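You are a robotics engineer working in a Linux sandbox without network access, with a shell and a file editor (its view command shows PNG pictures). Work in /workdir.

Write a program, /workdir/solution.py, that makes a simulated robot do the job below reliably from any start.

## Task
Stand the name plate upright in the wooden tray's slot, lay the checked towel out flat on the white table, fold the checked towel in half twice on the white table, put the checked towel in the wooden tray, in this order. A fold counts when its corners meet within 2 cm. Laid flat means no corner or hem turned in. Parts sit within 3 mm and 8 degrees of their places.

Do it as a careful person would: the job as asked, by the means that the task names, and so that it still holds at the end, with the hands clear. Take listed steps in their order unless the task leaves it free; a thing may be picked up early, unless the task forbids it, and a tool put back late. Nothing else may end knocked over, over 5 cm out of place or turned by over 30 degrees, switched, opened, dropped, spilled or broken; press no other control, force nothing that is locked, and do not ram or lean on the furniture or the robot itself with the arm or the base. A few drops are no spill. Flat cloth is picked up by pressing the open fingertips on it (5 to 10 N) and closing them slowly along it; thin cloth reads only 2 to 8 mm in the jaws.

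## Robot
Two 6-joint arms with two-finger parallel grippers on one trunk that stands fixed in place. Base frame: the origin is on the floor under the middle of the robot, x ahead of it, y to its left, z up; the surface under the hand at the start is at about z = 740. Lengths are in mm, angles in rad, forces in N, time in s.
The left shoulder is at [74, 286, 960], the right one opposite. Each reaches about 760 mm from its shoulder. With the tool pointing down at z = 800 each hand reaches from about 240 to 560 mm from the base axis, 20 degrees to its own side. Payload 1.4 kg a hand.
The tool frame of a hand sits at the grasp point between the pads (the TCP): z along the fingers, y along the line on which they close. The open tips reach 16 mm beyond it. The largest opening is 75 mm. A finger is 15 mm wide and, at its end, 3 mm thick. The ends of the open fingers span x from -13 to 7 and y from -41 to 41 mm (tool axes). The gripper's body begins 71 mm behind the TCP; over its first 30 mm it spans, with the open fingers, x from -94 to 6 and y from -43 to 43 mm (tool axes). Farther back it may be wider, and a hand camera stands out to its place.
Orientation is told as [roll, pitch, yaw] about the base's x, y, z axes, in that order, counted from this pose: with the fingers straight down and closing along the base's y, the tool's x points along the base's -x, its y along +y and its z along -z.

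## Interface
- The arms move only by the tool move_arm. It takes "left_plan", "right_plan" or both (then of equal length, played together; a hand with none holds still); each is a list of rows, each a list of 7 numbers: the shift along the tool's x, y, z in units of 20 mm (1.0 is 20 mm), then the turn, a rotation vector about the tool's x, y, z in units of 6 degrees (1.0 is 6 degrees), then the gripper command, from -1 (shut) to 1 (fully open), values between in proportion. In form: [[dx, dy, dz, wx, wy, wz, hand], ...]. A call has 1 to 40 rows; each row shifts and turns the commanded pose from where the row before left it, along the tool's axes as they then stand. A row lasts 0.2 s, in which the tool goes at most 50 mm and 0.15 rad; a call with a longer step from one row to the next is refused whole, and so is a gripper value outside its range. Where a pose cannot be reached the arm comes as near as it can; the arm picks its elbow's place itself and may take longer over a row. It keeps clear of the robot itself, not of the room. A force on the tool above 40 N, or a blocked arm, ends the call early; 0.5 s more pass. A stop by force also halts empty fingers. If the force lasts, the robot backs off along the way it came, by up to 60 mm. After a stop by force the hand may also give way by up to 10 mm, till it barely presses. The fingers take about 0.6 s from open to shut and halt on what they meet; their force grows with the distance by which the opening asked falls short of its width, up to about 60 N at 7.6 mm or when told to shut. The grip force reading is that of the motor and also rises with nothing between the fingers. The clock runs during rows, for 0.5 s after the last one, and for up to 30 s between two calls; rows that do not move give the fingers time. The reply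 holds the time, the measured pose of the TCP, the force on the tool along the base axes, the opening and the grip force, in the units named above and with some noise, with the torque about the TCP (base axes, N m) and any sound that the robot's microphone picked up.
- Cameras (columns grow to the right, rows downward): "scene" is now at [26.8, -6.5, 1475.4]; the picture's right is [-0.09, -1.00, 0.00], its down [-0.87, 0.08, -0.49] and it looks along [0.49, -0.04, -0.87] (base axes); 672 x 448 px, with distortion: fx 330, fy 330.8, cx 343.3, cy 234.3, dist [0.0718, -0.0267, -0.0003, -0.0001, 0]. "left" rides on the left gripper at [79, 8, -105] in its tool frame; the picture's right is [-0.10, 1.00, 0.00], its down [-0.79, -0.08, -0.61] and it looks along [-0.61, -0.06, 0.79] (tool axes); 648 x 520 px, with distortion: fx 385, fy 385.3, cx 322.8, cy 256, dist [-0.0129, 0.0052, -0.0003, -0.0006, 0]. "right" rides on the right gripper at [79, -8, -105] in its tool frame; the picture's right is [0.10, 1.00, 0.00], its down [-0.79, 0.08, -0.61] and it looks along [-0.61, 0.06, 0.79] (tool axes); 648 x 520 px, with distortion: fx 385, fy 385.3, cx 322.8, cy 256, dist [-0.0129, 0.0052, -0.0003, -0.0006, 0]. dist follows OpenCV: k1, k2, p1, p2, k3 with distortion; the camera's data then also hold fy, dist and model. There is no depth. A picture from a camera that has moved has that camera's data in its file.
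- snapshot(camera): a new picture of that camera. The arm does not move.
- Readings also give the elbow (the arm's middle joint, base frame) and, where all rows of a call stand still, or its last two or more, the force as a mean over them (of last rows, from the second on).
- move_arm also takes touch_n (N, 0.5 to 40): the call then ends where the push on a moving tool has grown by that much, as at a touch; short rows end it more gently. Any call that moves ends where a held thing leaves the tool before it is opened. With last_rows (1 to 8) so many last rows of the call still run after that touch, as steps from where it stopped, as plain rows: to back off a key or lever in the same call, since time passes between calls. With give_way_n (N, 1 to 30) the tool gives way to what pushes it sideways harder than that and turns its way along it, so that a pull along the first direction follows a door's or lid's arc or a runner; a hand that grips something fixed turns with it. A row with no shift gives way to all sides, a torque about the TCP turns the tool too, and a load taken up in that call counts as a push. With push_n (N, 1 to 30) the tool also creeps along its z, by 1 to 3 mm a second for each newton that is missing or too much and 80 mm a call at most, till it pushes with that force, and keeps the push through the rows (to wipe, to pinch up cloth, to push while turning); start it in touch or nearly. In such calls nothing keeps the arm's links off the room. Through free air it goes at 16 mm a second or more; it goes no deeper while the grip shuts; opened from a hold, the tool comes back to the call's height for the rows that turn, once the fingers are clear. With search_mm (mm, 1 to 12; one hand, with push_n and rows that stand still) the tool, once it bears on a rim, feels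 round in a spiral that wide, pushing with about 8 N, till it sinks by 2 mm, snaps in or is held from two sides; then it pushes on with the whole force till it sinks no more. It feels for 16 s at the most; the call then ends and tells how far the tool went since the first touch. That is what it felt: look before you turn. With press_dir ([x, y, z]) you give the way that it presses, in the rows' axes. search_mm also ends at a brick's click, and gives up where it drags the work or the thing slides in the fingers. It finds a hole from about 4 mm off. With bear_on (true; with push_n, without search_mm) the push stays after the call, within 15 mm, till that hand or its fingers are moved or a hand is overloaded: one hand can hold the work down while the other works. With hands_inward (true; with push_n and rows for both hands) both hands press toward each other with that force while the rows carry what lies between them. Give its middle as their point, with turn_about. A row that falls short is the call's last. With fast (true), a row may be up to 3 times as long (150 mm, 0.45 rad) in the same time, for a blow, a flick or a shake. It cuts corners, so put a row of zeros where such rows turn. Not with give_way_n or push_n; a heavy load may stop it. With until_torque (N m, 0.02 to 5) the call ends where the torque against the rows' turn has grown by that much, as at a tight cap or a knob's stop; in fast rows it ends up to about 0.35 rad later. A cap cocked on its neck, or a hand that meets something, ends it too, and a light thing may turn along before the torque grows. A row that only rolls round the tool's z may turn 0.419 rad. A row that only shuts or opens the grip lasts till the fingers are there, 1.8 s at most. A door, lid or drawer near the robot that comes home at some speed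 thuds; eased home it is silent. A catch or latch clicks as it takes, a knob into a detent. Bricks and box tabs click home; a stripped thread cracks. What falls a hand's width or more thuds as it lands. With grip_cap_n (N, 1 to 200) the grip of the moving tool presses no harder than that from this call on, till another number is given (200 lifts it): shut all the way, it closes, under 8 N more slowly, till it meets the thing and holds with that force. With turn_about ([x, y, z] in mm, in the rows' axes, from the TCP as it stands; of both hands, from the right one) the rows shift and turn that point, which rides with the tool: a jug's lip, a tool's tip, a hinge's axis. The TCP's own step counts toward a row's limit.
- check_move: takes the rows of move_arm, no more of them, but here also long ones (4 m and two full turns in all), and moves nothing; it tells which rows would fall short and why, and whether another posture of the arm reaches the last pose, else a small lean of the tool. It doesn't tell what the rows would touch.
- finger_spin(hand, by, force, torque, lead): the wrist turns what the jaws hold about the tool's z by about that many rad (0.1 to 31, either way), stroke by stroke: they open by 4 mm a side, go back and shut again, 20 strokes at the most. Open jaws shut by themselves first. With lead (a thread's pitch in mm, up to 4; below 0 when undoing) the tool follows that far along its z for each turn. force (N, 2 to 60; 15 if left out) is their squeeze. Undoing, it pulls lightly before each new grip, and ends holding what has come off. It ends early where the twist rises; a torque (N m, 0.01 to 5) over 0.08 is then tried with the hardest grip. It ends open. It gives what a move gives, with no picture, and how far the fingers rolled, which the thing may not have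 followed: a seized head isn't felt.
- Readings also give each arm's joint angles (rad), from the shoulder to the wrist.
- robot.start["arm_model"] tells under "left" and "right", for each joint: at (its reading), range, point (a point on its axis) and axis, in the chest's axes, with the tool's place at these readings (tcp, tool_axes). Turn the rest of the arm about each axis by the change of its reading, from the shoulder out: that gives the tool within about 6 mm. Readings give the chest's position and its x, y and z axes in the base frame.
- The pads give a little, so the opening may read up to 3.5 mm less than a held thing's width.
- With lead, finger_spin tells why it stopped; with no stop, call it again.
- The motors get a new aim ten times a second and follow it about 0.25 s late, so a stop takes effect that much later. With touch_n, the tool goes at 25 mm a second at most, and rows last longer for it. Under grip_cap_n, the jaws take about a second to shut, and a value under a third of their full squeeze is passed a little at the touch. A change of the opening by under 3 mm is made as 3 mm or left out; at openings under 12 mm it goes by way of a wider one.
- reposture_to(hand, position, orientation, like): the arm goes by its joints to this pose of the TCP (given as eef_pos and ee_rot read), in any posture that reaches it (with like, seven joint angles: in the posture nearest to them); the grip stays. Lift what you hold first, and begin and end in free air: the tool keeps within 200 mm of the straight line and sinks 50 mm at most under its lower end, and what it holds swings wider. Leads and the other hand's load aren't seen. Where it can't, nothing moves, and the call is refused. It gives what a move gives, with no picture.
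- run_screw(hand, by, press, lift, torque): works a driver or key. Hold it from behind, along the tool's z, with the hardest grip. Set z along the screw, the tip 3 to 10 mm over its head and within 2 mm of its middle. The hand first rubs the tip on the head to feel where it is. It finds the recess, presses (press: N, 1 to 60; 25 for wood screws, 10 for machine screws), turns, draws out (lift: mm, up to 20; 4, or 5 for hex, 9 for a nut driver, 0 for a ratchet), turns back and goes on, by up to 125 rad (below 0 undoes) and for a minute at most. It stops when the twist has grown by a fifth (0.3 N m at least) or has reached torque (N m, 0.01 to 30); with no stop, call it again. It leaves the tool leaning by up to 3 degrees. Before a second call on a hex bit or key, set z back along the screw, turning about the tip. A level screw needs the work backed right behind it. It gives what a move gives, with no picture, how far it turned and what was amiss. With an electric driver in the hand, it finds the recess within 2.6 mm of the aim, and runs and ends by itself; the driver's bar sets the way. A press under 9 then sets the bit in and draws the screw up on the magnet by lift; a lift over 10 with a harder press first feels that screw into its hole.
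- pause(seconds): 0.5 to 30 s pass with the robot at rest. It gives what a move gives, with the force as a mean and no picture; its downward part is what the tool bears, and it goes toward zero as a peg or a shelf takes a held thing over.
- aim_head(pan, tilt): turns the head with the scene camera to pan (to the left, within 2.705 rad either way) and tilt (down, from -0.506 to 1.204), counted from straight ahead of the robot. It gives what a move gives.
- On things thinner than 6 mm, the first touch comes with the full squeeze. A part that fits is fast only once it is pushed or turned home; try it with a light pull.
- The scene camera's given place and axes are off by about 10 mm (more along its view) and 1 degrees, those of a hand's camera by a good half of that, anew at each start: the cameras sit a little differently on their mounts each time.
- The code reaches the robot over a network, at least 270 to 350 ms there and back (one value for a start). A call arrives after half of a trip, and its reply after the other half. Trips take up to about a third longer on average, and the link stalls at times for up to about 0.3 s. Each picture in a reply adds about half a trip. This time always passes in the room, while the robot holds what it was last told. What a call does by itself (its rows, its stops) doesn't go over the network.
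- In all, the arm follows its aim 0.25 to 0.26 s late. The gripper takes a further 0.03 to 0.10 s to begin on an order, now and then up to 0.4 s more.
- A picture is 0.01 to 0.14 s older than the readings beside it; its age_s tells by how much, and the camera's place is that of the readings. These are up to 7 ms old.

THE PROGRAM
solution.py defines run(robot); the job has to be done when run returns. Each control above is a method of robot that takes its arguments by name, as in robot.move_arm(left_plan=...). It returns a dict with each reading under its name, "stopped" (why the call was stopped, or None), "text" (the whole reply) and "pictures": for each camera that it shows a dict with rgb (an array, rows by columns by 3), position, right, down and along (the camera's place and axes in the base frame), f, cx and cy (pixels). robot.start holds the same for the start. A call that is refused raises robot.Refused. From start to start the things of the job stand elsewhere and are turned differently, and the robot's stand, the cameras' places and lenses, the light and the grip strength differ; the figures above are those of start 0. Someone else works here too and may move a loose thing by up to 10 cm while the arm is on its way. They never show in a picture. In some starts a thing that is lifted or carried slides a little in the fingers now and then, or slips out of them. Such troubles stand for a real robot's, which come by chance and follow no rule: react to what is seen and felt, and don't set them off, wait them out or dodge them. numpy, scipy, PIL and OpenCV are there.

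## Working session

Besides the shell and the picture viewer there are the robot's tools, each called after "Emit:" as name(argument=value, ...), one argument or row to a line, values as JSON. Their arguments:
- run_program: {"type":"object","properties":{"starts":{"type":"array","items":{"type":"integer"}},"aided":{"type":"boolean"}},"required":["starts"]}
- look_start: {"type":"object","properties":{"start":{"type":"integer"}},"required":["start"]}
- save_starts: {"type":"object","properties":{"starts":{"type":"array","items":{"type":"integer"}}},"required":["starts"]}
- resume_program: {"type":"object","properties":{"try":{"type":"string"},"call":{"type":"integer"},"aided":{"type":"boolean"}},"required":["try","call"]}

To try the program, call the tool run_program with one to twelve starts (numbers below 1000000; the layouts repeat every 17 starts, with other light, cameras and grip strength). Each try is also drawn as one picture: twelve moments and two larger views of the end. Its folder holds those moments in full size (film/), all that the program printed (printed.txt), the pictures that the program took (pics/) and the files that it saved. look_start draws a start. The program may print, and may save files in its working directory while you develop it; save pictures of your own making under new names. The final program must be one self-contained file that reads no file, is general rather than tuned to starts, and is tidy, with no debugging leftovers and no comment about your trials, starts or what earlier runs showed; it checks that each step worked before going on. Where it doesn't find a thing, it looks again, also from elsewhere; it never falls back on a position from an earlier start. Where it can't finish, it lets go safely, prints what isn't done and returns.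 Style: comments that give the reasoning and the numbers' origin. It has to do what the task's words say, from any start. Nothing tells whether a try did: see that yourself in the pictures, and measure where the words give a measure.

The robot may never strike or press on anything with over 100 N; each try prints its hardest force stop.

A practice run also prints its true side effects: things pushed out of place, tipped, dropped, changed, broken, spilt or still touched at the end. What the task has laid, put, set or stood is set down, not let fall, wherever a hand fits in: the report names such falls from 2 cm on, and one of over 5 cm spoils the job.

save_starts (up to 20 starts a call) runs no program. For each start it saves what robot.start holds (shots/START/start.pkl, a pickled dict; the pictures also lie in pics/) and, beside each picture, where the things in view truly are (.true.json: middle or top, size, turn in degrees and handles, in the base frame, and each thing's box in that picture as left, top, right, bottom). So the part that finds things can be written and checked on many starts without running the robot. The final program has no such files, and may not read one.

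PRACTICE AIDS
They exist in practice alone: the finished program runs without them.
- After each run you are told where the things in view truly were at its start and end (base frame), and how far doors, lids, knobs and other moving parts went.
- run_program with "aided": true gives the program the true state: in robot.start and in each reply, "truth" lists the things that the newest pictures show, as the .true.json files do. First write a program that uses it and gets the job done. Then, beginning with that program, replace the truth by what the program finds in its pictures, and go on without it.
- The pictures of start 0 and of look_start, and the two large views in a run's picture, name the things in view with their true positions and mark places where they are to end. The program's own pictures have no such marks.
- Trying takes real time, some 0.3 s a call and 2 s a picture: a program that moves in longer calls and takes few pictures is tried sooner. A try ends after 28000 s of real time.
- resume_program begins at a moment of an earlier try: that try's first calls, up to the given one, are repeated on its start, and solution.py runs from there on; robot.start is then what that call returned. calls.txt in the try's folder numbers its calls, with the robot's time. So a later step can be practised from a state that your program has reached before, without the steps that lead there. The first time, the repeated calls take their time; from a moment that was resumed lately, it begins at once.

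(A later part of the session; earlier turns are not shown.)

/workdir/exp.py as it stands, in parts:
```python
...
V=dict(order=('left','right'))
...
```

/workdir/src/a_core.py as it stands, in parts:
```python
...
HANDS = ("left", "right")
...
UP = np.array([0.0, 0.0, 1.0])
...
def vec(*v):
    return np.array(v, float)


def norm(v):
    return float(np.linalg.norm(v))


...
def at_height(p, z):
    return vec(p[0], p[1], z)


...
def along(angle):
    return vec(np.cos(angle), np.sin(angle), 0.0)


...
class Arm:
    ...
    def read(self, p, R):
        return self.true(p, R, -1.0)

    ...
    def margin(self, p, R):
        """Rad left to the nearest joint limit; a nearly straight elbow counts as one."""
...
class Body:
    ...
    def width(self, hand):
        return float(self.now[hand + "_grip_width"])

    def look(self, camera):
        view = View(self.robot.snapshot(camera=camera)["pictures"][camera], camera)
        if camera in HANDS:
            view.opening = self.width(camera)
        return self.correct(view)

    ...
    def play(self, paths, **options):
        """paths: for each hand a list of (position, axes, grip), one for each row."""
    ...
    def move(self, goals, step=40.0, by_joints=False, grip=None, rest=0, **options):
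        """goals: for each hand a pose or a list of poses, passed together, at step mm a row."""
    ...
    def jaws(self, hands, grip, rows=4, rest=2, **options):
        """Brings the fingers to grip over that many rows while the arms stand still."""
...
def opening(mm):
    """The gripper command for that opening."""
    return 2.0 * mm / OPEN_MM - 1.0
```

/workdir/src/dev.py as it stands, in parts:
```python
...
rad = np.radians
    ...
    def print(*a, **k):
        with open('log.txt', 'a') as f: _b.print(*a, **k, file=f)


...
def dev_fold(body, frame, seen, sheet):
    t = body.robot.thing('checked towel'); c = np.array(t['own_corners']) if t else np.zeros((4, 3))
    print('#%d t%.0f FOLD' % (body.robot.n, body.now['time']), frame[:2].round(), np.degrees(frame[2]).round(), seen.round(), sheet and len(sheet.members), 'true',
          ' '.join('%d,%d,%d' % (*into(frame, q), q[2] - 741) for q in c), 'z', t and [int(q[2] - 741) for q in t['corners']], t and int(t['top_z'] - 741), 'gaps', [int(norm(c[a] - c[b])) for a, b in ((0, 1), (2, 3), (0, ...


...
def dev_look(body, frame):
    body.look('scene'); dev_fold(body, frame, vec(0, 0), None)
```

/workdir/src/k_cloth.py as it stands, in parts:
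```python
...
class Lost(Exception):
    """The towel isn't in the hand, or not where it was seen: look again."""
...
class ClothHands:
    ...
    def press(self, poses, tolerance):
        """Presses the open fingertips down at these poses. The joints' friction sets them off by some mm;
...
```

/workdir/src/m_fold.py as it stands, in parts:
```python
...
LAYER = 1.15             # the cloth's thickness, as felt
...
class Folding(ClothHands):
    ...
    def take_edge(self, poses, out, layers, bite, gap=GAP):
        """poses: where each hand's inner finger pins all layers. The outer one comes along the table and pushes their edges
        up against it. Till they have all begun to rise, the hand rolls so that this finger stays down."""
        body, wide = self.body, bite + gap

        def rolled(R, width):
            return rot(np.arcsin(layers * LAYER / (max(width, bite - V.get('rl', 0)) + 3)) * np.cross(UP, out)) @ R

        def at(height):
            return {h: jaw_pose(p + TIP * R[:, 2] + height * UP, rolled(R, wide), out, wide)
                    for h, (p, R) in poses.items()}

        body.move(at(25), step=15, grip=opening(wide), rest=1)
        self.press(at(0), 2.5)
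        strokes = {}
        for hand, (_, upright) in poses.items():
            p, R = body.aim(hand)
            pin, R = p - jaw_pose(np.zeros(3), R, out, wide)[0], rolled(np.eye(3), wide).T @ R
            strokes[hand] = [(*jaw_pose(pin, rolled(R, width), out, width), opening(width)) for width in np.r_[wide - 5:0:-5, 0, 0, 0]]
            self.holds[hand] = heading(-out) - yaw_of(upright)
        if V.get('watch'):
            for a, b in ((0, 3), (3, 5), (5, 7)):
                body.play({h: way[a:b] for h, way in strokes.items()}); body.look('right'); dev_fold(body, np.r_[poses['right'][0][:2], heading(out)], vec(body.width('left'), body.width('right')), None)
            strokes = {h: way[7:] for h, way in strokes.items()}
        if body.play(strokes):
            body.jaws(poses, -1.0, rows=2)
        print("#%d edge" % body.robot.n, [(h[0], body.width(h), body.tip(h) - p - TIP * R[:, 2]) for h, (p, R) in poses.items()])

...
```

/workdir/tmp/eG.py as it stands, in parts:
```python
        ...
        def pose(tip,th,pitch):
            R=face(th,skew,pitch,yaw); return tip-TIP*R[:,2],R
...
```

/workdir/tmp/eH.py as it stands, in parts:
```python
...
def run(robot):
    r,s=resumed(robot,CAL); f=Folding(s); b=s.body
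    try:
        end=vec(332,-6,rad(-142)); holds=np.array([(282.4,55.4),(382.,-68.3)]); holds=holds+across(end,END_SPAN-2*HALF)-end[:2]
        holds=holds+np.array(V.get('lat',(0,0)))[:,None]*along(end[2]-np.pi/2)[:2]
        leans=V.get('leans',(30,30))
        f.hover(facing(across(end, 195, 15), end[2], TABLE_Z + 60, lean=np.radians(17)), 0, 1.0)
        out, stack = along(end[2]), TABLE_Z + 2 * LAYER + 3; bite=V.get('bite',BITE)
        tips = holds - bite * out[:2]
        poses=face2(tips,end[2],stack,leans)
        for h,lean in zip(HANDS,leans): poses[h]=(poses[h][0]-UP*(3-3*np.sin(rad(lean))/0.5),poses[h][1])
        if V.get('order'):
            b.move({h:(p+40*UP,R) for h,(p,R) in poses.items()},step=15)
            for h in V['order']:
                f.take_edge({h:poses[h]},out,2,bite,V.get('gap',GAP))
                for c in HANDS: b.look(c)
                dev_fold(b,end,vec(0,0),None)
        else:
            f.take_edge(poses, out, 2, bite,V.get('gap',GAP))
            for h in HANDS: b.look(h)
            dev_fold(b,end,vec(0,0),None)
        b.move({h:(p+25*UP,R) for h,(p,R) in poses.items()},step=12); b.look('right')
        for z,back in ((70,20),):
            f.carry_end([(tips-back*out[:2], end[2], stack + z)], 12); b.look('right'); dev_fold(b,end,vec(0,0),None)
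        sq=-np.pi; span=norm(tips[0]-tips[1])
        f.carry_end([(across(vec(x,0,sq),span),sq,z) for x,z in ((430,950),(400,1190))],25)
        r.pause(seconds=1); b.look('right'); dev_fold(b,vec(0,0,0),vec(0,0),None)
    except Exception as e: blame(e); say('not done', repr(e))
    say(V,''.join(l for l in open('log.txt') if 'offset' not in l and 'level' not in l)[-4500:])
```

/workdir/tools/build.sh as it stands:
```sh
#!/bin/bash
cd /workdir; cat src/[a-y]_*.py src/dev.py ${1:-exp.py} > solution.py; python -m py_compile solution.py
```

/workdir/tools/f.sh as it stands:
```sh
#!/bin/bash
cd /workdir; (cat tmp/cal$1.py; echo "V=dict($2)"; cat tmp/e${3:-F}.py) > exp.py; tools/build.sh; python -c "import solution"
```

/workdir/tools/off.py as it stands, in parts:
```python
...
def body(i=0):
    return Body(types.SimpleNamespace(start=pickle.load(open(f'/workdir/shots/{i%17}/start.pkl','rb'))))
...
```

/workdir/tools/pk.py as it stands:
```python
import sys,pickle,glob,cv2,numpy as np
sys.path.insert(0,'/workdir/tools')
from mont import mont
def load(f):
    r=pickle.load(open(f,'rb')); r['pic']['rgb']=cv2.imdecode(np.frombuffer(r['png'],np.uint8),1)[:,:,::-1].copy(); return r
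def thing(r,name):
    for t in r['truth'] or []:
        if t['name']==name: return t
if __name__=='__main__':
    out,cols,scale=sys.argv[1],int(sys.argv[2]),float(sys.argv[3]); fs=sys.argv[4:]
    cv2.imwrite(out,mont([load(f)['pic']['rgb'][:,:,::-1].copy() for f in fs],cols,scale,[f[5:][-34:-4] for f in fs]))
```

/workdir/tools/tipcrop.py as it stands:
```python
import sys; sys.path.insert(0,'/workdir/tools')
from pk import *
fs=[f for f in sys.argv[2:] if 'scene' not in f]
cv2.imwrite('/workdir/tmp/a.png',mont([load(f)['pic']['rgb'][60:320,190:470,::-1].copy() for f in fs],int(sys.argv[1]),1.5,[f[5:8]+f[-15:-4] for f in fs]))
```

Emit:
resume_program(
  try="109_start5",
  call=155,
  aided=true,
)

```text
start 5: the program ran to its end; ended at 376 s after 16 calls; force stops 0; side effects: linen towel is still touched; picture: runs/113_start5/film.png
truly, at the start (base frame, mm): name plate middle [238.0, -357.0, 768.0], turned -58.0 degrees; checked towel middle [447.0, 238.0, 759.0], its own corners [[408.0, 245.0, 741.0], [339.0, 164.0, 770.0], [445.0, 144.0, 741.0], [608.0, 287.0, 741.0]], 30% lying open; white table top [480.0, -55.0, 740.0], turned -90.0 degrees; linen tray top [470.0, -420.0, 746.0], turned -90.0 degrees; wooden tray middle [461.0, -420.0, 755.0], turned -90.0 degrees
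truly, at the end (base frame, mm): name plate middle [238.0, -357.0, 768.0], turned -58.0 degrees; checked towel middle [395.0, -2.0, 994.0], its own corners [[391.0, -71.0, 1185.0], [391.0, -63.0, 1187.0], [374.0, -41.0, 763.0], [417.0, -69.0, 790.0]], 5% lying open; linen tray top [470.0, -420.0, 746.0], turned -90.0 degrees
{'leans': (38, 12)}    miss [-1.8 -2.3]
#7 edge [('l', 2.3, array([-7.2,  4.7, -1.2])), ('r', 4.3, array([1.1, 1.5, 0.6]))]
#9 t363 FOLD [332.  -6.] -142.0 [0. 0.] None true -37,73,5 -38,66,4 -434,52,0 -430,53,3 z [8, 0, 0, 0] 20 gaps [7, 5, 393, 396, 397, 392]
   w [2.3, 2.3]
#13 t368 FOLD [332.  -6.] -142.0 [0. 0.] None true -56,72,74 -57,64,75 -435,51,0 -430,53,3 z [8, 67, 83, 0] 96 gaps [7, 5, 380, 385, 386, 380]
   w [2.3, 2.3]
#16 t373 FOLD [0. 0.] 0.0 [0. 0.] None true 391,-71,444 391,-63,446 376,-42,22 414,-75,49 z [442, 453, 80, 70] 462 gaps [8, 57, 395, 424, 423, 397]
```

```bash
cd /workdir && tools/f.sh 57_5 "order=('left','right')" H
```

```text
(no output)
```

Emit:
resume_program(
  try="109_start5",
  call=155,
  aided=true,
)

```text
start 5: the program ran to its end; ended at 389 s after 25 calls; force stops 0; side effects: linen towel is still touched; picture: runs/114_start5/film.png
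truly, at the start (base frame, mm): name plate middle [238.0, -357.0, 768.0], turned -58.0 degrees; checked towel middle [447.0, 238.0, 759.0], its own corners [[408.0, 245.0, 741.0], [339.0, 164.0, 770.0], [445.0, 144.0, 741.0], [608.0, 287.0, 741.0]], 30% lying open; white table top [480.0, -55.0, 740.0], turned -90.0 degrees; linen tray top [470.0, -420.0, 746.0], turned -90.0 degrees; wooden tray middle [461.0, -420.0, 755.0], turned -90.0 degrees
truly, at the end (base frame, mm): name plate middle [238.0, -357.0, 768.0], turned -58.0 degrees; checked towel middle [399.0, 25.0, 989.0], its own corners [[393.0, -69.0, 1189.0], [354.0, 63.0, 1072.0], [346.0, 84.0, 752.0], [419.0, -85.0, 796.0]], 8% lying open; linen tray top [470.0, -420.0, 746.0], turned -90.0 degrees
{'order': ('left', 'right')}    miss [-2.7]
   miss [-1.6]
#9 edge [('l', 5.1, array([-3.1, -1.7, -1. ]))]
#11 t367 FOLD [332.  -6.] -142.0 [0. 0.] None true 3,69,1 1,71,0 -436,50,0 -431,51,3 z [8, 13, 1, 0] 16 gaps [3, 5, 435, 438, 440, 433]
   miss [-1.7]
#16 edge [('r', 2.3, array([2.8, 5.1, 1.4]))]
#18 t377 FOLD [332.  -6.] -142.0 [0. 0.] None true -41,68,2 -41,66,0 -433,52,0 -427,55,3 z [10, 13, 14, 0] 26 gaps [2, 6, 386, 391, 391, 386]
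   w [5.1, 2.3]
#22 t382 FOLD [332.  -6.] -142.0 [0. 0.] None true -58,69,72 -4,41,9 -431,53,0 -425,56,3 z [10, 68, 9, 0] 95 gaps [87, 6, 374, 427, 380, 421]
   w [4.7, 2.3]
#25 t387 FOLD [0. 0.] 0.0 [0. 0.] None true 393,-69,448 355,63,331 355,92,10 426,-85,55 z [30, 10, 458, 55] 466 gaps [180, 195, 394, 322, 468, 321]
```

```bash
cd /workdir && python - <<'E'
s=open('src/m_fold.py').read()
s=s.replace("for width in np.r_[wide - 5:0:-5, 0, 0, 0]]","for width in np.r_[wide - 5:V.get('shut', 0) + 3:-5, [V.get('shut', 0)] * 3]]")
s=s.replace("""        if body.play(strokes):
            body.jaws(poses, -1.0, rows=2)""","""        if body.play(strokes):
            body.jaws(poses, opening(V.get('shut', 0)), rows=2)""")
open('src/m_fold.py','w').write(s)
s=open('tmp/eH.py').read()
s=s.replace("        if V.get('order'):","""        if V.get('pleat'):
            poses={h:(p-2*LAYER*UP*0,R) for h,(p,R) in poses.items()}
            b.move({h:(p+25*UP,R) for h,(p,R) in poses.items()},step=15,grip=opening(V['pleat']),rest=1)
            f.press(poses,2.5)
            b.jaws(poses,opening(V.get('shut',0)),rows=V.get('rows',6))
            for h in HANDS: b.look(h)
            dev_fold(b,end,vec(b.width('left'),b.width('right'))*10,None)
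        elif V.get('order'):""")
open('tmp/eH.py','w').write(s)
E
tools/f.sh 57_5 "shut=2.5" H
```

```text
(no output)
```

Emit:
resume_program(
  try="109_start5",
  call=155,
  aided=true,
)

```text
start 5: the program ran to its end; ended at 378 s after 17 calls; force stops 0; side effects: linen towel is still touched; picture: runs/115_start5/film.png
truly, at the start (base frame, mm): name plate middle [238.0, -357.0, 768.0], turned -58.0 degrees; checked towel middle [447.0, 238.0, 759.0], its own corners [[408.0, 245.0, 741.0], [339.0, 164.0, 770.0], [445.0, 144.0, 741.0], [608.0, 287.0, 741.0]], 30% lying open; white table top [480.0, -55.0, 740.0], turned -90.0 degrees; linen tray top [470.0, -420.0, 746.0], turned -90.0 degrees; wooden tray middle [461.0, -420.0, 755.0], turned -90.0 degrees
truly, at the end (base frame, mm): name plate middle [238.0, -357.0, 768.0], turned -58.0 degrees; checked towel middle [405.0, -3.0, 993.0], its own corners [[392.0, -73.0, 1188.0], [393.0, -67.0, 1186.0], [391.0, -52.0, 765.0], [438.0, -77.0, 787.0]], 6% lying open; white table top [480.0, -55.0, 740.0], turned -90.0 degrees; linen tray top [470.0, -420.0, 746.0], turned -90.0 degrees
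{'shut': 2.5}    miss [-2.4 -3. ]
   miss [-1.9 -0.2]
#8 edge [('l', 3.9, array([-3.1, -2.1, -1. ])), ('r', 2.7, array([-1. ,  2.4,  0.5]))]
#10 t365 FOLD [332.  -6.] -142.0 [0. 0.] None true -36,73,3 -36,67,1 -435,51,0 -431,52,4 z [9, -1, 0, 0] 19 gaps [6, 5, 394, 399, 399, 395]
   w [2.7, 2.7]
#14 t370 FOLD [332.  -6.] -142.0 [0. 0.] None true -57,75,73 -57,69,71 -435,51,0 -431,52,4 z [9, 68, 71, 0] 89 gaps [6, 5, 380, 385, 385, 380]
   w [2.7, 2.7]
#17 t375 FOLD [0. 0.] 0.0 [0. 0.] None true 392,-73,447 393,-67,445 392,-52,24 438,-77,46 z [452, 458, 46, 38] 460 gaps [6, 56, 403, 421, 423, 401]
```

```bash
cd /workdir && tools/f.sh 57_5 "pleat=56,bite=35" H
```

```text
(no output)
```

Emit:
resume_program(
  try="109_start5",
  call=155,
  aided=true,
)

```text
start 5: the program ran to its end; ended at 379 s after 17 calls; force stops 0; side effects: linen towel is still touched; picture: runs/116_start5/film.png
truly, at the start (base frame, mm): name plate middle [238.0, -357.0, 768.0], turned -58.0 degrees; checked towel middle [447.0, 238.0, 759.0], its own corners [[408.0, 245.0, 741.0], [339.0, 164.0, 770.0], [445.0, 144.0, 741.0], [608.0, 287.0, 741.0]], 30% lying open; white table top [480.0, -55.0, 740.0], turned -90.0 degrees; linen tray top [470.0, -420.0, 746.0], turned -90.0 degrees; wooden tray middle [461.0, -420.0, 755.0], turned -90.0 degrees
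truly, at the end (base frame, mm): name plate middle [238.0, -357.0, 768.0], turned -58.0 degrees; checked towel middle [402.0, -15.0, 1015.0], its own corners [[391.0, -79.0, 1184.0], [390.0, -75.0, 1170.0], [390.0, -80.0, 792.0], [432.0, -94.0, 818.0]], 5% lying open; white table top [480.0, -55.0, 740.0], turned -90.0 degrees; linen tray top [470.0, -420.0, 746.0], turned -90.0 degrees
{'pleat': 56, 'bite': 35}    miss [-2.3 -2.7]
   miss [-1.8 -0.7]
#10 t366 FOLD [332.  -6.] -142.0 [31. 35.] None true -35,77,0 -25,76,-1 -420,61,0 -411,65,1 z [13, -1, -1, 0] 26 gaps [10, 9, 376, 395, 384, 387]
   w [3.1, 3.5]
#14 t372 FOLD [332.  -6.] -142.0 [0. 0.] None true -52,79,69 -46,73,55 -412,66,0 -404,69,1 z [13, 80, 69, 0] 88 gaps [16, 8, 358, 369, 366, 362]
   w [2.7, 3.5]
#17 t376 FOLD [0. 0.] 0.0 [0. 0.] None true 391,-79,443 390,-75,429 391,-80,51 434,-91,77 z [451, 51, 77, 429] 459 gaps [14, 51, 368, 378, 392, 355]
```

```bash
cd /workdir && python tools/tipcrop.py 4 runs/116_start5/s0*_right.pkl runs/113_start5/s0*_right.pkl runs/112_start5/s0*_right.pkl
```

```text
(no output)
```

View /workdir/tmp/a.png

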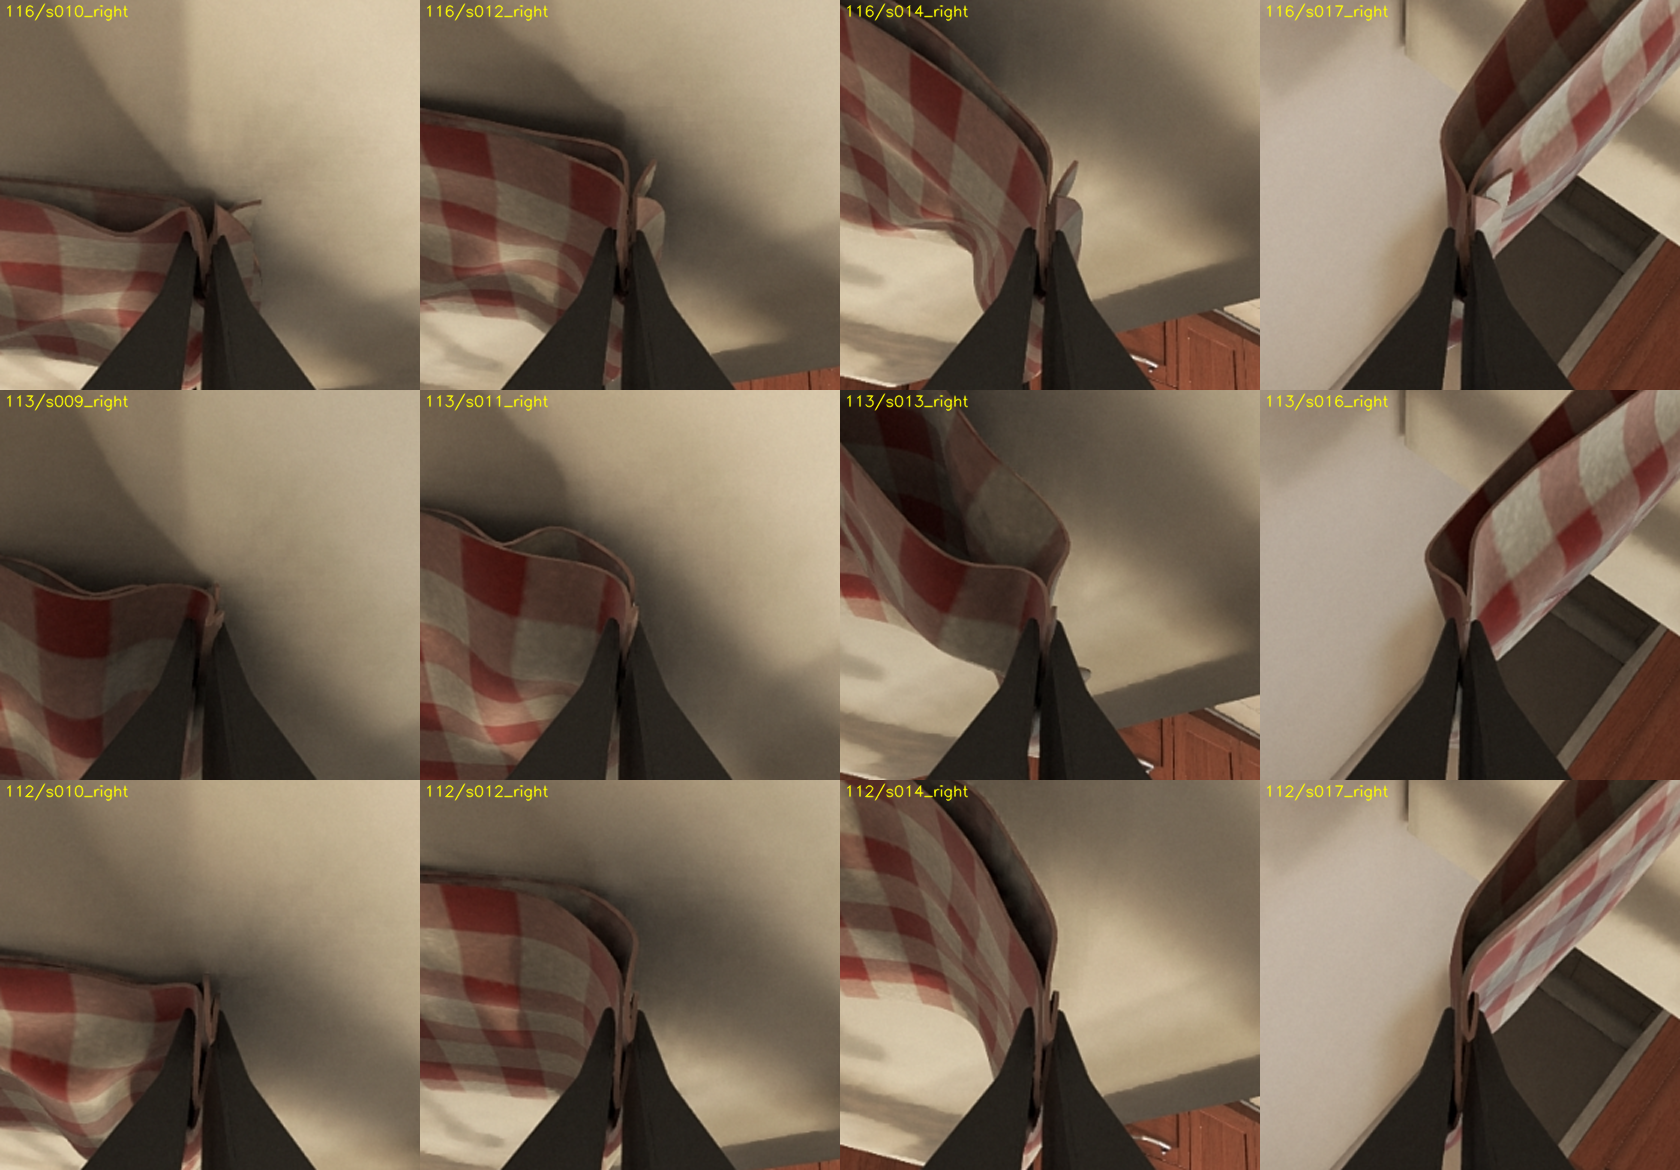

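```bash
cd /workdir && cat tmp/eG.py; grep -h "^V=" runs/10[678]_start5/solution.py; cat runs/107_start5/log.txt | grep -v "offset\|level"; cat tmp/cal57_5.py | cut -c1-600
```

```text
def ends(r):
    c=np.array(r.thing('checked towel')['own_corners'])[:,:2]; o=np.argsort(c[:,1]); return c[o[2:]].mean(0),c[o[:2]].mean(0)
def face(th,skew,pitch,yaw=0.0):
    return rot(UP*yaw)@rot(vec(th-np.pi/2,0,0))@tool_down(0,skew)@rot(vec(pitch,0,0))
def run(robot):
    r,s=resumed(robot,CAL); f=Folding(s); b=s.body; h='left'; arm=b.arm[h]; a=V.get('a',0)
    edge=480; over=V.get('over',32); skew=rad(V.get('skew',40)); P=rad(V.get('P',36)); bite=V.get('bite',24)
    try:
        if a==0:
            top,frame=f.packet(1,rad(90)); A,B=ends(r); sgn=V.get('sgn',-1)
            goal=frame+(0,edge+over-A[1],0); goal[2]=rad(90)
            f.slide(frame,goal,{h:(150,0)},70)
            dev_fold(b,vec(0,0,0),vec(0,0),None)
        A,B=ends(r); yaw=heading(A-B)-np.pi/2; ax=along(yaw+np.pi/2)
        c=np.array(r.thing('checked towel')['own_corners']); sp=np.sign(c[:,0].mean()-r.thing('checked towel')['centre'][0])
        off=-sp*V.get('v',78)*along(yaw)
        def pose(tip,th,pitch):
            R=face(th,skew,pitch,yaw); return tip-TIP*R[:,2],R
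        sg=1 if face(0,skew,P)[2,2]<0 else -1
        if a<=1:
            tip=at_height(A,741)+off-bite*ax; tip[1]=max(tip[1],edge+8); bite=(at_height(A,741)-tip)@ax
            p,R=pose(tip,0,sg*P); print('margin',arm.margin(p,R),'bite',bite,'z',R[:,2]*100,'x',R[:,0]*100)
            b.move({h:(p+50*ax+90*UP,R)},by_joints=True,grip=opening(V.get('w',40))); b.settle([h])
            b.move({h:(p+50*ax,R)},step=15)
            b.approach(h,(p,R),ax,(30,14,0)); b.look(h); print('tip off',b.tip(h)-tip)
            b.jaws([h],-1.0,rows=5); b.look(h); print('w',b.width(h))
        if V.get('z',9)>1:
            goal=at_height(B,748)+off+bite*ax; start=b.tip(h); mid=(goal+start)/2; H=V.get('H',165); half=(start-goal)/2
            def at(sd):
                s_=rad(sd); tip=mid+half*np.cos(s_)*(1,1,0)+UP*(H*np.sin(s_)**V.get('e',0.9)+(start[2]-mid[2])*np.cos(s_))
                th=np.interp(sd,(0,30,80,120,150,180),rad(V.get('th',(0,50,90,115,150,180))))
                k=sg if sd<90 else -sg
                for pitch in rad(np.arange(0,60,2)):
                    p,R=pose(tip,th,k*pitch); hull=p+np.array([(x,y,z) for y in (-45,45) for x,z in ((-94,-71),(6,-71),(50,-90),(100,-100))])@R.T
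                    if hull[:,2].min()>750 and arm.margin(p,R)>0.08: return p,R
                raise Lost('no pose %d'%sd)
            for part in ((10,20,30,45,60,75,90),(105,120,135,150),(158,166),(173,180)):
                b.move({h:[at(x) for x in part]},step=14,rest=1); b.look(h); dev_look(b,vec(0,0,0))
            print('tip off',b.tip(h)-goal, b.width(h))
            p,R=b.aim(h); up=R[:,1]*np.sign(R[2,1])
            b.play({h:[(p+w/2*up,R,opening(w+3)) for w in (0,5,10,14,14)]})
            p,R=b.aim(h); b.move({h:[(p-50*ax,R),(p-60*ax+60*UP,R)]},step=10); b.look(h); dev_fold(b,vec(0,0,0),vec(0,0),None)
            f.packet(2,rad(90))
    except Exception as e: blame(e); say('not done', repr(e))
    say(V,''.join(l for l in open('log.txt') if 'offset' not in l and 'level' not in l)[-4500:])
V=dict(z=9)
V=dict(a=1,v=28)
V=dict(a=1,v=52)
margin 0.5401331736911903 bite 14.554694964848057 z [ 50.8 -63.  -58.8] x [-77.8 -62.8  -0. ]
tip off [ 1.  -0.2  1.1]
w 3.5
#12 t372 FOLD [0. 0.] 0.0 [0. 0.] None true 490,77,2 489,80,0 488,302,176 493,286,190 gaps [3, 21, 281, 283, 284, 280]
#15 t378 FOLD [0. 0.] 0.0 [0. 0.] None true 490,77,2 489,80,0 486,122,109 491,102,103 gaps [3, 21, 104, 116, 116, 105]
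#18 t380 FOLD [0. 0.] 0.0 [0. 0.] None true 490,77,2 489,80,0 488,98,66 492,80,55 gaps [3, 21, 53, 68, 67, 55]
#21 t383 FOLD [0. 0.] 0.0 [0. 0.] None true 490,77,2 490,80,0 490,90,19 490,70,8 gaps [3, 22, 9, 21, 21, 12]
tip off [3.3 2.9 8.5] 3.5
#24 t388 FOLD [0. 0.] 0.0 [0. 0.] None true 491,78,1 490,81,0 499,70,18 498,62,1 gaps [3, 18, 17, 22, 20, 20]
#26 t393 FOLD [430. 179.] 92.0 [217. 171.] 16 true -102,-58,1 -98,-57,0 -109,-77,2 -106,-76,0 gaps [4, 3, 18, 22, 20, 20]
CAL = {'tray': [470.95383, -420.139717, 5.9e-05], 'table': [[184.0, -592.0], [774.0, 478.0]], 'mount': {'scene': [-5.174112, 1.276104, -7.936334, 0.012147, 0.008887, 0.004586], 'left': [5.608321, 1.226369, -2.294753, 5.3e-05, -0.00836, -0.004813], 'right': [-0.159121, -1.249999, -0.712735, -0.004183, 0.001761, -0.001017]}, 'error': {'left': [0.003282, -0.001238, -0.000891, 0.000281, 0.014219, 0.010861], 'right': [0.005673, -0.006524, 0.003487, -0.019399, 0.016856, 0.02409]}, 'seat': {'left': ([78.206486, 7.505403, -104.85001], [[-0.097325, -0.786862, -0.609407], [0.995253, -0.076701, -0.059911
```

```bash
cd /workdir && cat src/d_towel.py
```

```text
# ---------------------------------------------------------------- seeing the table and the towel

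TABLE_SIZE = vec(590, 1070)       # as measured, like the towel's size
CHECK = 20.0                      # the towel is 22 by 16 checks
TOWEL = vec(440, 320)
CLOTH_Z = TABLE_Z + 1.5
RES = 2.0                         # mm a pixel in top views, about the scene camera's resolution


def level_grid(low, high):
    x, y = np.meshgrid(np.arange(low[0], high[0], RES), np.arange(low[1], high[1], RES), indexing="ij")
    return np.stack([x, y, np.full_like(x, CLOTH_Z)], -1)


def find_table(view, tray):
    """The table top's (low, high) corners. It stands square to the robot, so each edge is a line with a
    gradient nearly all along it. The stand hides the near edge, which follows from the depth."""
    grid = level_grid((200, -1100), (1100, 1100))
    x, y = grid[:, 0, 0], grid[0, :, 1]
    red, yellow = view.hues(0.5)
    layers = [sample(image, view.project(grid)) for image in (np.log(view.rgb[..., 1] + np.float32(10)), 3 * red, 3 * yellow)]

    def edges(axis, part):
        slopes = [ndimage.gaussian_filter(layer, np.roll((2, 6), axis), order=np.roll((1, 0), axis)) for layer in layers]
        return np.percentile(np.linalg.norm(slopes, axis=0)[part], 20, axis=1 - axis)

    back = edges(0, np.s_[:, np.abs(y - tray[1] + np.sign(tray[1]) * 250) < 300]) * (np.abs(x - tray[0] - 300) < 180)
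    far = x[np.argmax(back > 0.7 * back.max())]
    sides = edges(1, (x > far - 400) & (x < far - 15))
    pairs = sides * np.interp(y + TABLE_SIZE[1], y, ndimage.maximum_filter1d(sides, 21), right=0)
    right = y[np.argmax(pairs * (np.abs(y + TABLE_SIZE[1] / 2 - tray[1]) < TABLE_SIZE[1] / 2 - 70))]
    return vec(far - TABLE_SIZE[0], right), vec(far, right + TABLE_SIZE[1])


class Top:
    """The table from above, in units of the towel's red ink; the white checks look like the table."""

    def __init__(self, view, table, tray):
        self.low = table[0] - 30
        grid = level_grid(self.low, table[1] + 30)
        self.points, pixels = grid[..., :2], view.project(grid)
        behind = view.on_level(pixels, RIM_Z + 30)
        on_tray = [(np.abs(into(tray, p)) < TRAY_HALF + (25, 8)).all(-1) for p in (grid, behind)]
        self.seen = (view.inside(pixels, 2) & (sample(view.hidden().astype(np.float32), pixels) < 0.5) &
                     (sample(view.rgb[..., 0], pixels) > 28) & ~on_tray[0] & ~on_tray[1] &
                     ((self.points > table[0] - 5) & (self.points < table[1] + 5)).all(-1))
        red = sample(view.hues(0.5)[0], pixels)
        # Against the table, log(R/G) measures 0.27 more on pink checks and 0.93 more on red ones.
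        ink = np.interp(red - np.percentile(red[self.seen], 20), (0.03, 0.27, 0.5, 0.93), (0, 1, 1.5, 2))
        self.ink = (ink * self.seen).astype(np.float32)
        self.cloth = self.outline()

    def outline(self):
        """The patch that holds the most red checks, with the white ones filled in."""
        inked = cv2.morphologyEx((self.ink > 0.7).astype(np.uint8), cv2.MORPH_OPEN, np.ones((3, 3), np.uint8))
        closed = cv2.morphologyEx(inked, cv2.MORPH_CLOSE, cv2.getStructuringElement(cv2.MORPH_ELLIPSE, (21, 21)))
        labels, _ = ndimage.label(ndimage.binary_fill_holes(closed))
        reds = np.bincount(labels.ravel(), ((self.ink > 1.6) & (labels > 0)).ravel())
        return (labels == reds.argmax()) & (reds.max() > 100)

    def share(self):
        return self.cloth.sum() * RES ** 2 / TOWEL.prod()

    def at(self, points, image=None):
        image = self.ink if image is None else image.astype(np.float32)
        return sample(image, ((points - self.low) / RES)[..., ::-1])

    def inner(self, depth):
        """The points that lie at least that deep inside the outline."""
        return self.points[cv2.distanceTransform(self.cloth.astype(np.uint8), cv2.DIST_L2, 5) * RES >= depth]

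    def bare(self, clearance):
        """The points with nothing but table that far round them."""
        free = (self.seen & ~self.cloth).astype(np.uint8)
        return self.points[cv2.distanceTransform(free, cv2.DIST_L2, 5) * RES >= clearance]

    def offset(self, other, point, guess, radius, reach):
        """Where the cloth that lies round point here lies in the other view: the shift, within reach of
        guess, and how alike the two then look (0 to 1)."""
        half, more = int(radius / RES), int(reach / RES)
        patch, window = (point + cells((-n, -n), (n + 1, n + 1)) * RES for n in (half, half + more))
        ours, weight = self.at(patch), self.at(patch, self.seen) * (np.linalg.norm(patch - point, axis=-1) < radius)
        theirs, seen = other.at(window + guess), other.at(window + guess, other.seen)
        sums = [cv2.matchTemplate(np.float32(a * seen), np.float32(b * weight), cv2.TM_CCORR)
                for a, b in ((theirs, ours), (theirs ** 2, 1), (1, ours ** 2))]
        likeness = sums[0] / np.sqrt(np.maximum(sums[1] * sums[2], 1.0))
        best = np.array(np.unravel_index(likeness.argmax(), likeness.shape))
        print("   offset", guess + (best - more) * RES, "%.2f" % likeness.max(), radius)
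        return guess + (best - more) * RES, likeness.max()

    def within(self, tip, reach):
        """The point that lies deepest in the outline within reach of tip: at a corner, on its bisector."""
        depth = cv2.distanceTransform(self.cloth.astype(np.uint8), cv2.DIST_L2, 5)
        depth[np.linalg.norm(self.points - tip, axis=-1) > reach] = 0
        return self.points.reshape(-1, 2)[depth.argmax()] if depth.max() > 0 else tip

    def ends(self, worth, count):
        """The points of the towel, 90 mm or more apart, for which worth, a function of points, is highest."""
        points, found = self.inner(1), []
        while len(points) and len(found) < count:
            found.append(points[np.argmax(worth(points))])
            points = points[np.linalg.norm(points - found[-1], axis=1) > 90]
        return found

    def extent(self, frame, low, high):
        """The box, in that frame, round all ink between low and high; None if there is next to none."""
        points = into(frame, self.points[self.cloth & (self.ink > 0.6)])
        points = points[((points > low) & (points < high)).all(1)]
        return np.percentile(points, (0.5, 99.5), axis=0) + [[-RES / 2], [RES / 2]] if len(points) > 100 else None

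    def grain(self, point):
        """The heading of the threads round point, to a quarter turn: the checks' edges run along them."""
        slopes = as_complex(np.stack(np.gradient(ndimage.gaussian_filter(self.ink, 1)), -1))
        slopes = slopes[self.seen & (np.linalg.norm(self.points - point, axis=-1) < 35)]
        return float(np.angle((np.abs(slopes) * np.exp(4j * np.angle(slopes))).sum()) / 4)

    def stripe(self, frame, low, high):
        """Where along that frame's x, to a period, the middle of an inked stripe lies between low and high."""
        points = out_of(frame, np.mgrid[low[0]:high[0]:RES, low[1]:high[1]:RES].transpose(1, 2, 0))
        seen = self.at(points, self.seen) > 0.9
        ink = (self.at(points) - (self.at(points) * seen).sum(0) / np.maximum(seen.sum(0), 1)) * seen
        return np.angle((ink * np.exp(1j * np.pi * into(frame, points)[..., 0] / CHECK)).sum()) * CHECK / np.pi

    def reds(self):
        """The middles of the red checks."""
        smooth = ndimage.gaussian_filter(self.ink, 4 / RES)
        peaks = self.points[(smooth == ndimage.maximum_filter(smooth, 9)) & (smooth > 1.35) & self.cloth]
        if not len(peaks):
            return peaks
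        around = np.mgrid[-14:15:2, -14:15:2].reshape(2, -1).T
        around = around[np.linalg.norm(around, axis=1) < 15]
        for _ in range(3):
            weights = np.clip(self.at(peaks[:, None] + around) - 1.2, 1e-3, 0.5)
            peaks = peaks + weights @ around / weights.sum(1, keepdims=True)
        return peaks

    def sheets(self, reds=None):
        """The open parts of the towel, the largest first. Each starts from two red checks, if possible with a third at a right angle."""
        reds = self.reds() if reds is None else reds
        z = as_complex(reds)
        seeds, found, used = [], [], set()
        for i, j in zip(*np.nonzero(np.abs(np.abs(z - z[:, None]) - 2 * CHECK) < 5)):
            step = z[j] - z[i]
            seeds.append((abs(abs(step) - 2 * CHECK) + min(np.abs(z - z[i] - 1j * step).min(), 8), i, np.angle(step)))
        for _, i, angle in sorted(seeds):
            if i not in used:
                found.append(Sheet(self, reds, i, angle))
                used.update(found[-1].members)
        found.sort(key=lambda sheet: -len(sheet.members))
        return [sheet for k, sheet in enumerate(found)
                if all(np.isin(sheet.members, larger.members).mean() < 0.5 for larger in found[:k])]


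def as_complex(points):
    return np.asarray(points, float) @ (1, 1j)


def cells(low, high):
    return np.mgrid[low[0]:high[0], low[1]:high[1]].transpose(1, 2, 0)


def on_towel(points):
    return ((points > 0) & (points < TOWEL)).all(-1)


Corner = namedtuple("Corner", "flaw frame")       # frame: (x, y, yaw), with the cloth in its first quadrant
CORNERS = [vec(x * TOWEL[0], y * TOWEL[1], k * np.pi / 2) for k, (x, y) in enumerate(((0, 0), (1, 0), (1, 1), (0, 1)))]
ROUND_CORNER = (cells((-1, -1), (3, 3)).reshape(-1, 2) + 0.5) * CHECK      # 3 by 3 checks and the table next to them
CLEAN = 0.36        # a corner that lies flat has a flaw of 0.05 to 0.3, one with a check missing over 0.55


class Sheet:
    """An open part of the towel, followed from red check to red check. Places on the cloth are
    counted in mm from corner 0, with x along a long hem."""

    def __init__(self, top, reds, seed, angle):
        self.top, self.turn = top, np.exp(1j * angle)
        self.members, self.on_cloth, self.on_table = [seed], np.zeros((1, 2)), reds[[seed]]
        steps = 2 * CHECK * np.array([(1, 0), (0, 1), (-1, 0), (0, -1)])
        while True:
            nexts, joined = np.unique((self.on_cloth[:, None] + steps).reshape(-1, 2), axis=0, return_counts=True)
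            misses = as_complex(reds) - as_complex(self.place(nexts))[:, None]
            back = as_complex(self.on_table)[np.linalg.norm(nexts[:, None] - self.on_cloth, axis=-1).argmin(1)]
            misses /= np.exp(1j * np.angle(back - as_complex(self.place(nexts)) + 1e-9))[:, None]
            # A ridge brings the next check nearer, but hardly takes it aside.
            gaps = np.hypot(misses.real / np.where(misses.real > 0, 2.5, 1), misses.imag) / np.minimum(joined, 1.5)[:, None]
            gaps[:, self.members] = gaps[np.isin(as_complex(nexts), as_complex(self.on_cloth))] = np.inf
            fits = gaps.min(1) < min(gaps.min() + 1.5, 5.5)       # the surest ones first
            if not fits.any():
                break
            self.members += list(gaps.argmin(1)[fits])
            self.on_cloth, self.on_table = np.vstack([self.on_cloth, nexts[fits]]), reds[self.members]
        self.find_hems()
        self.corners = [Corner(self.flaws(out_of(corner, ROUND_CORNER)), self.frames(corner[:2]) + (0, 0, corner[2]))
                        for corner in CORNERS]

    def frames(self, points):
        """Where these places of the cloth lie and how it is turned there: a rigid fit to the checks near each."""
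        m, z, q = as_complex(self.on_cloth), as_complex(self.on_table), as_complex(points)[..., None]
        squares = np.abs(q - m) ** 2
        wide, close = (np.exp((squares.min(-1, keepdims=True) - squares) / (2 * s * s)) for s in (70, 25))
        wide, close = wide / wide.sum(-1, keepdims=True), close / close.sum(-1, keepdims=True)
        turn = (wide * (z - (wide @ z)[..., None]) * np.conj(m - (wide @ m)[..., None])).sum(-1) + 20 * self.turn
        place = close @ z + turn / np.abs(turn) * (q[..., 0] - close @ m)
        return np.stack([place.real, place.imag, np.angle(turn)], -1)

    def place(self, points):
        return self.frames(points)[..., :2]

    def pattern(self, points):
        """Two sets of stripes add up to 0 (white), 1 (pink) or 2 (red)."""
        return (np.abs(wrap(points - self.on_cloth[0], 2 * CHECK)) < CHECK / 2).sum(-1)

    def find_hems(self):
        """Lays the towel's rectangle at the place that looks most like a corner and takes in most checks."""
        options = []
        for turn in np.arange(4) * np.pi / 2:
            tips = (self.on_cloth[:, None] - out_of(vec(0, 0, turn), (cells((0, 0), (2, 2)) + 0.5) * CHECK).reshape(-1, 2))
            tips = tips.reshape(-1, 2)
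            flaws = self.flaws(tips[:, None] + out_of(vec(0, 0, turn), ROUND_CORNER))
            for k in np.argsort(flaws)[:4]:
                for frame in (np.r_[tips[k], turn], np.r_[out_of(np.r_[tips[k], turn], (TOWEL[1], 0)), turn + np.pi / 2]):
                    checks = into(frame, self.on_cloth)       # in doubt, the hem that shows more is the long one
                    options.append((on_towel(checks).sum() - 30 * min(flaws[k], 0.5) - flaws[k] + np.ptp(checks[:, 0]) / 1e4, frame))
        frame = max(options, key=lambda option: option[0])[1]
        self.on_cloth, self.turn = into(frame, self.on_cloth).round(), self.turn * np.exp(1j * frame[2])

    def errors(self, points, inside, unseen=0.6):
        """How far the ink at these places is from the expected one; a check that is missing is off by 1 or 2."""
        places = self.place(points)
        return np.where(self.top.at(places, self.top.seen) > 0.5,
                        np.abs(self.top.at(places) - self.pattern(points) * inside), unseen)

    def flaws(self, points):
        """The three worst errors round a corner. The fingers often hide the outer checks, which is no flaw by itself."""
        errors = self.errors(points, ROUND_CORNER.min(1) > 0, np.where(ROUND_CORNER.max(1) < 2 * CHECK, 0.47, 0.3))
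        return np.sqrt(np.mean(np.sort(errors)[..., -3:] ** 2, -1))

    def faults(self):
        """For each of the towel's checks, whether it is not where it belongs."""
        checks = (cells((0, 0), np.int32(TOWEL / CHECK)) + 0.5) * CHECK
        return self.errors(checks, 1) > 0.6

    def insets(self, k):
        """How far from its two ends the hem that starts at corner k first lies open for three checks, on bare table."""
        count = int(TOWEL[k % 2] / CHECK)
        checks = (cells((0, -1), (count, 3)) + 0.5) * CHECK
        good = (self.errors(out_of(CORNERS[k], checks), checks[..., 1] > 0) < 0.6).all(1)
        starts = np.flatnonzero(np.convolve(good, np.ones(3), "valid") == 3)
        return CHECK * (vec(starts[0], count - 3 - starts[-1]) if len(starts) else vec(count, count))

    def scale(self):
        """How large a mm of flat cloth shows, along and across: the camera's calibration leaves about 2 percent."""
        steps, runs = self.on_cloth[:, None] - self.on_cloth, np.linalg.norm(self.on_table[:, None] - self.on_table, axis=-1)
        return vec(*(np.median(np.r_[runs[(steps == step).all(-1)] / (2 * CHECK), 1.0]) for step in 2 * CHECK * np.eye(2)))

    def slack(self):
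        """By how much the shortest of the four hems is too short: ridges take that up."""
        tips = np.array([corner.frame[:2] for corner in self.corners])
        return float(np.max(np.tile(TOWEL * self.scale(), 2) - np.linalg.norm(np.roll(tips, -1, 0) - tips, axis=1)))

    def white_corner(self):
        return int(np.argmin([self.pattern(out_of(corner, (CHECK / 2, CHECK / 2))) for corner in CORNERS]))

    def tip_ink(self, k, close, shift):
        """How much ink a close view shows at the tip of corner k, against the same piece of each hem two checks on."""
        tip, shares = cells((2, -4), (16, 5)).reshape(-1, 2) * 2 + 1.0, []
        for order in (1, -1):
            pieces = (out_of(CORNERS[k], (tip + (on, 0))[:, ::order]) for on in (0, 2 * CHECK))
            ours, usual = (close.at(self.place(piece) + shift).sum() for piece in pieces)
            shares.append(ours / max(usual, 10))
        print("   nick", k, "%.2f %.2f" % tuple(shares))
        return np.mean(shares)

    def outline(self):
        """The frame (x, y, yaw) in the middle of all that shows ink, and its size along and across the checks."""
        frame = self.frames(self.on_cloth.mean(0))
        points = into(frame, self.top.points[self.top.cloth & (self.top.ink > 0.6)])
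        low, high = np.percentile(points, (0.2, 99.8), axis=0)
        return np.r_[out_of(frame, (low + high) / 2), frame[2]], (high - low + RES) / self.scale()
```

```bash
cd /workdir && python - <<'E'
s=open('tmp/eG.py').read()
a=s.index("            goal=at_height(B,748)")
b=s.index("            print('tip off',b.tip(h)-goal")
s=s[:a]+"""            goal=at_height(B,748)+off+bite*ax; start=b.tip(h); mid=at_height((goal+start)/2,742); L=norm((start-goal)[:2])/2; spine=-sp*along(yaw)
            def at(u,inw,z,th):
                tip=mid-u*L*ax+inw*spine+z*UP
                k=sg if th<90 else -sg
                for pitch in rad(np.arange(0,60,2)):
                    p,R=pose(tip,rad(th),k*pitch); hull=p+np.array([(x,y,z) for y in (-45,45) for x,z in ((-94,-71),(6,-71),(50,-90),(100,-100))])@R.T
                    if hull[:,2].min()>750 and arm.margin(p,R)>0.08: return p,R
                raise Lost('no pose %s'%u)
            S=V.get('S',105); Z=V.get('Z',110)
            parts=[[(-0.98,0,30,15),(-0.93,0,60,35),(-0.8,0,100,60),(-0.55,0.1*S,145,75),(-0.25,0.25*S,175,85),(0.1,0.5*S,190,100)],
                   [(0.45,0.8*S,Z+80,115),(0.75,S,Z+55,130)],[(0.92,S,Z+20,145),(1,S,Z,150)],
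                   [(1,S*(1-np.sin(a_)),6+(Z-6)*np.cos(a_),150+30*a_/(np.pi/2)) for a_ in rad([15,30,45])],
                   [(1,S*(1-np.sin(a_)),6+(Z-6)*np.cos(a_),150+30*a_/(np.pi/2)) for a_ in rad([60,75,90])]]
            for part in parts:
                b.move({h:[at(*x) for x in part]},step=14,rest=1); b.look(h); dev_look(b,vec(0,0,0))
"""+s[b:]
open('tmp/eG2.py','w').write(s)
E
tools/f.sh 57_5 "a=1,v=28" G2
```

```text
(no output)
```

Emit:
resume_program(
  try="106_start5",
  call=155,
  aided=true,
)

```text
start 5: the program ran to its end; ended at 391 s after 29 calls; force stops 0; side effects: none; picture: runs/117_start5/film.png
truly, at the start (base frame, mm): name plate middle [238.0, -357.0, 768.0], turned -58.0 degrees; checked towel middle [447.0, 238.0, 759.0], its own corners [[408.0, 245.0, 741.0], [339.0, 164.0, 770.0], [445.0, 144.0, 741.0], [608.0, 287.0, 741.0]], 30% lying open; white table top [480.0, -55.0, 740.0], turned -90.0 degrees; linen tray top [470.0, -420.0, 746.0], turned -90.0 degrees; wooden tray middle [461.0, -420.0, 755.0], turned -90.0 degrees
truly, at the end (base frame, mm): name plate middle [238.0, -357.0, 768.0], turned -58.0 degrees; checked towel middle [411.0, 156.0, 747.0], its own corners [[492.0, 71.0, 743.0], [492.0, 75.0, 741.0], [496.0, 108.0, 766.0], [475.0, 98.0, 745.0]], 24% lying open; white table top [480.0, -55.0, 740.0], turned -90.0 degrees; linen tray top [470.0, -420.0, 746.0], turned -90.0 degrees; wooden tray middle [461.0, -420.0, 755.0], turned -90.0 degrees
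{'a': 1, 'v': 28} margin 0.5401331736911903 bite 14.554694964848057 z [ 50.8 -63.  -58.8] x [-77.8 -62.8  -0. ]
tip off [ 0.6  0.3 -0.5]
w 2.7
#12 t368 FOLD [0. 0.] 0.0 [0. 0.] None true 493,75,2 493,79,0 436,283,194 442,265,207 z [14, 11, 1, 2] 207 gaps [4, 23, 284, 287, 288, 282]
#15 t372 FOLD [0. 0.] 0.0 [0. 0.] None true 493,75,2 493,79,0 382,152,173 388,131,174 z [6, 0, 2, 4] 175 gaps [4, 21, 209, 218, 217, 209]
#18 t375 FOLD [0. 0.] 0.0 [0. 0.] None true 493,75,2 493,79,0 382,98,120 388,78,113 z [6, 69, 2, 2] 120 gaps [4, 22, 152, 164, 163, 154]
#21 t378 FOLD [0. 0.] 0.0 [0. 0.] None true 493,75,2 493,78,0 454,92,90 459,73,79 z [6, 26, 2, 17] 90 gaps [3, 22, 84, 99, 97, 86]
#24 t382 FOLD [0. 0.] 0.0 [0. 0.] None true 493,71,2 493,75,0 493,91,16 482,68,2 z [7, 0, 2, 17] 40 gaps [4, 29, 11, 22, 24, 13]
tip off [7.  1.8 7.1] 2.7
#27 t387 FOLD [0. 0.] 0.0 [0. 0.] None true 492,71,1 492,75,0 490,87,31 484,69,5 z [6, 8, 1, 17] 36 gaps [4, 32, 9, 33, 34, 11]
#29 t391 FOLD [418. 167.] 115.0 [230. 204.] 12 true -118,-27,2 -114,-29,0 -86,-46,25 -86,-23,4 z [6, 3, 2, 17] 41 gaps [4, 31, 31, 41, 43, 28]
```

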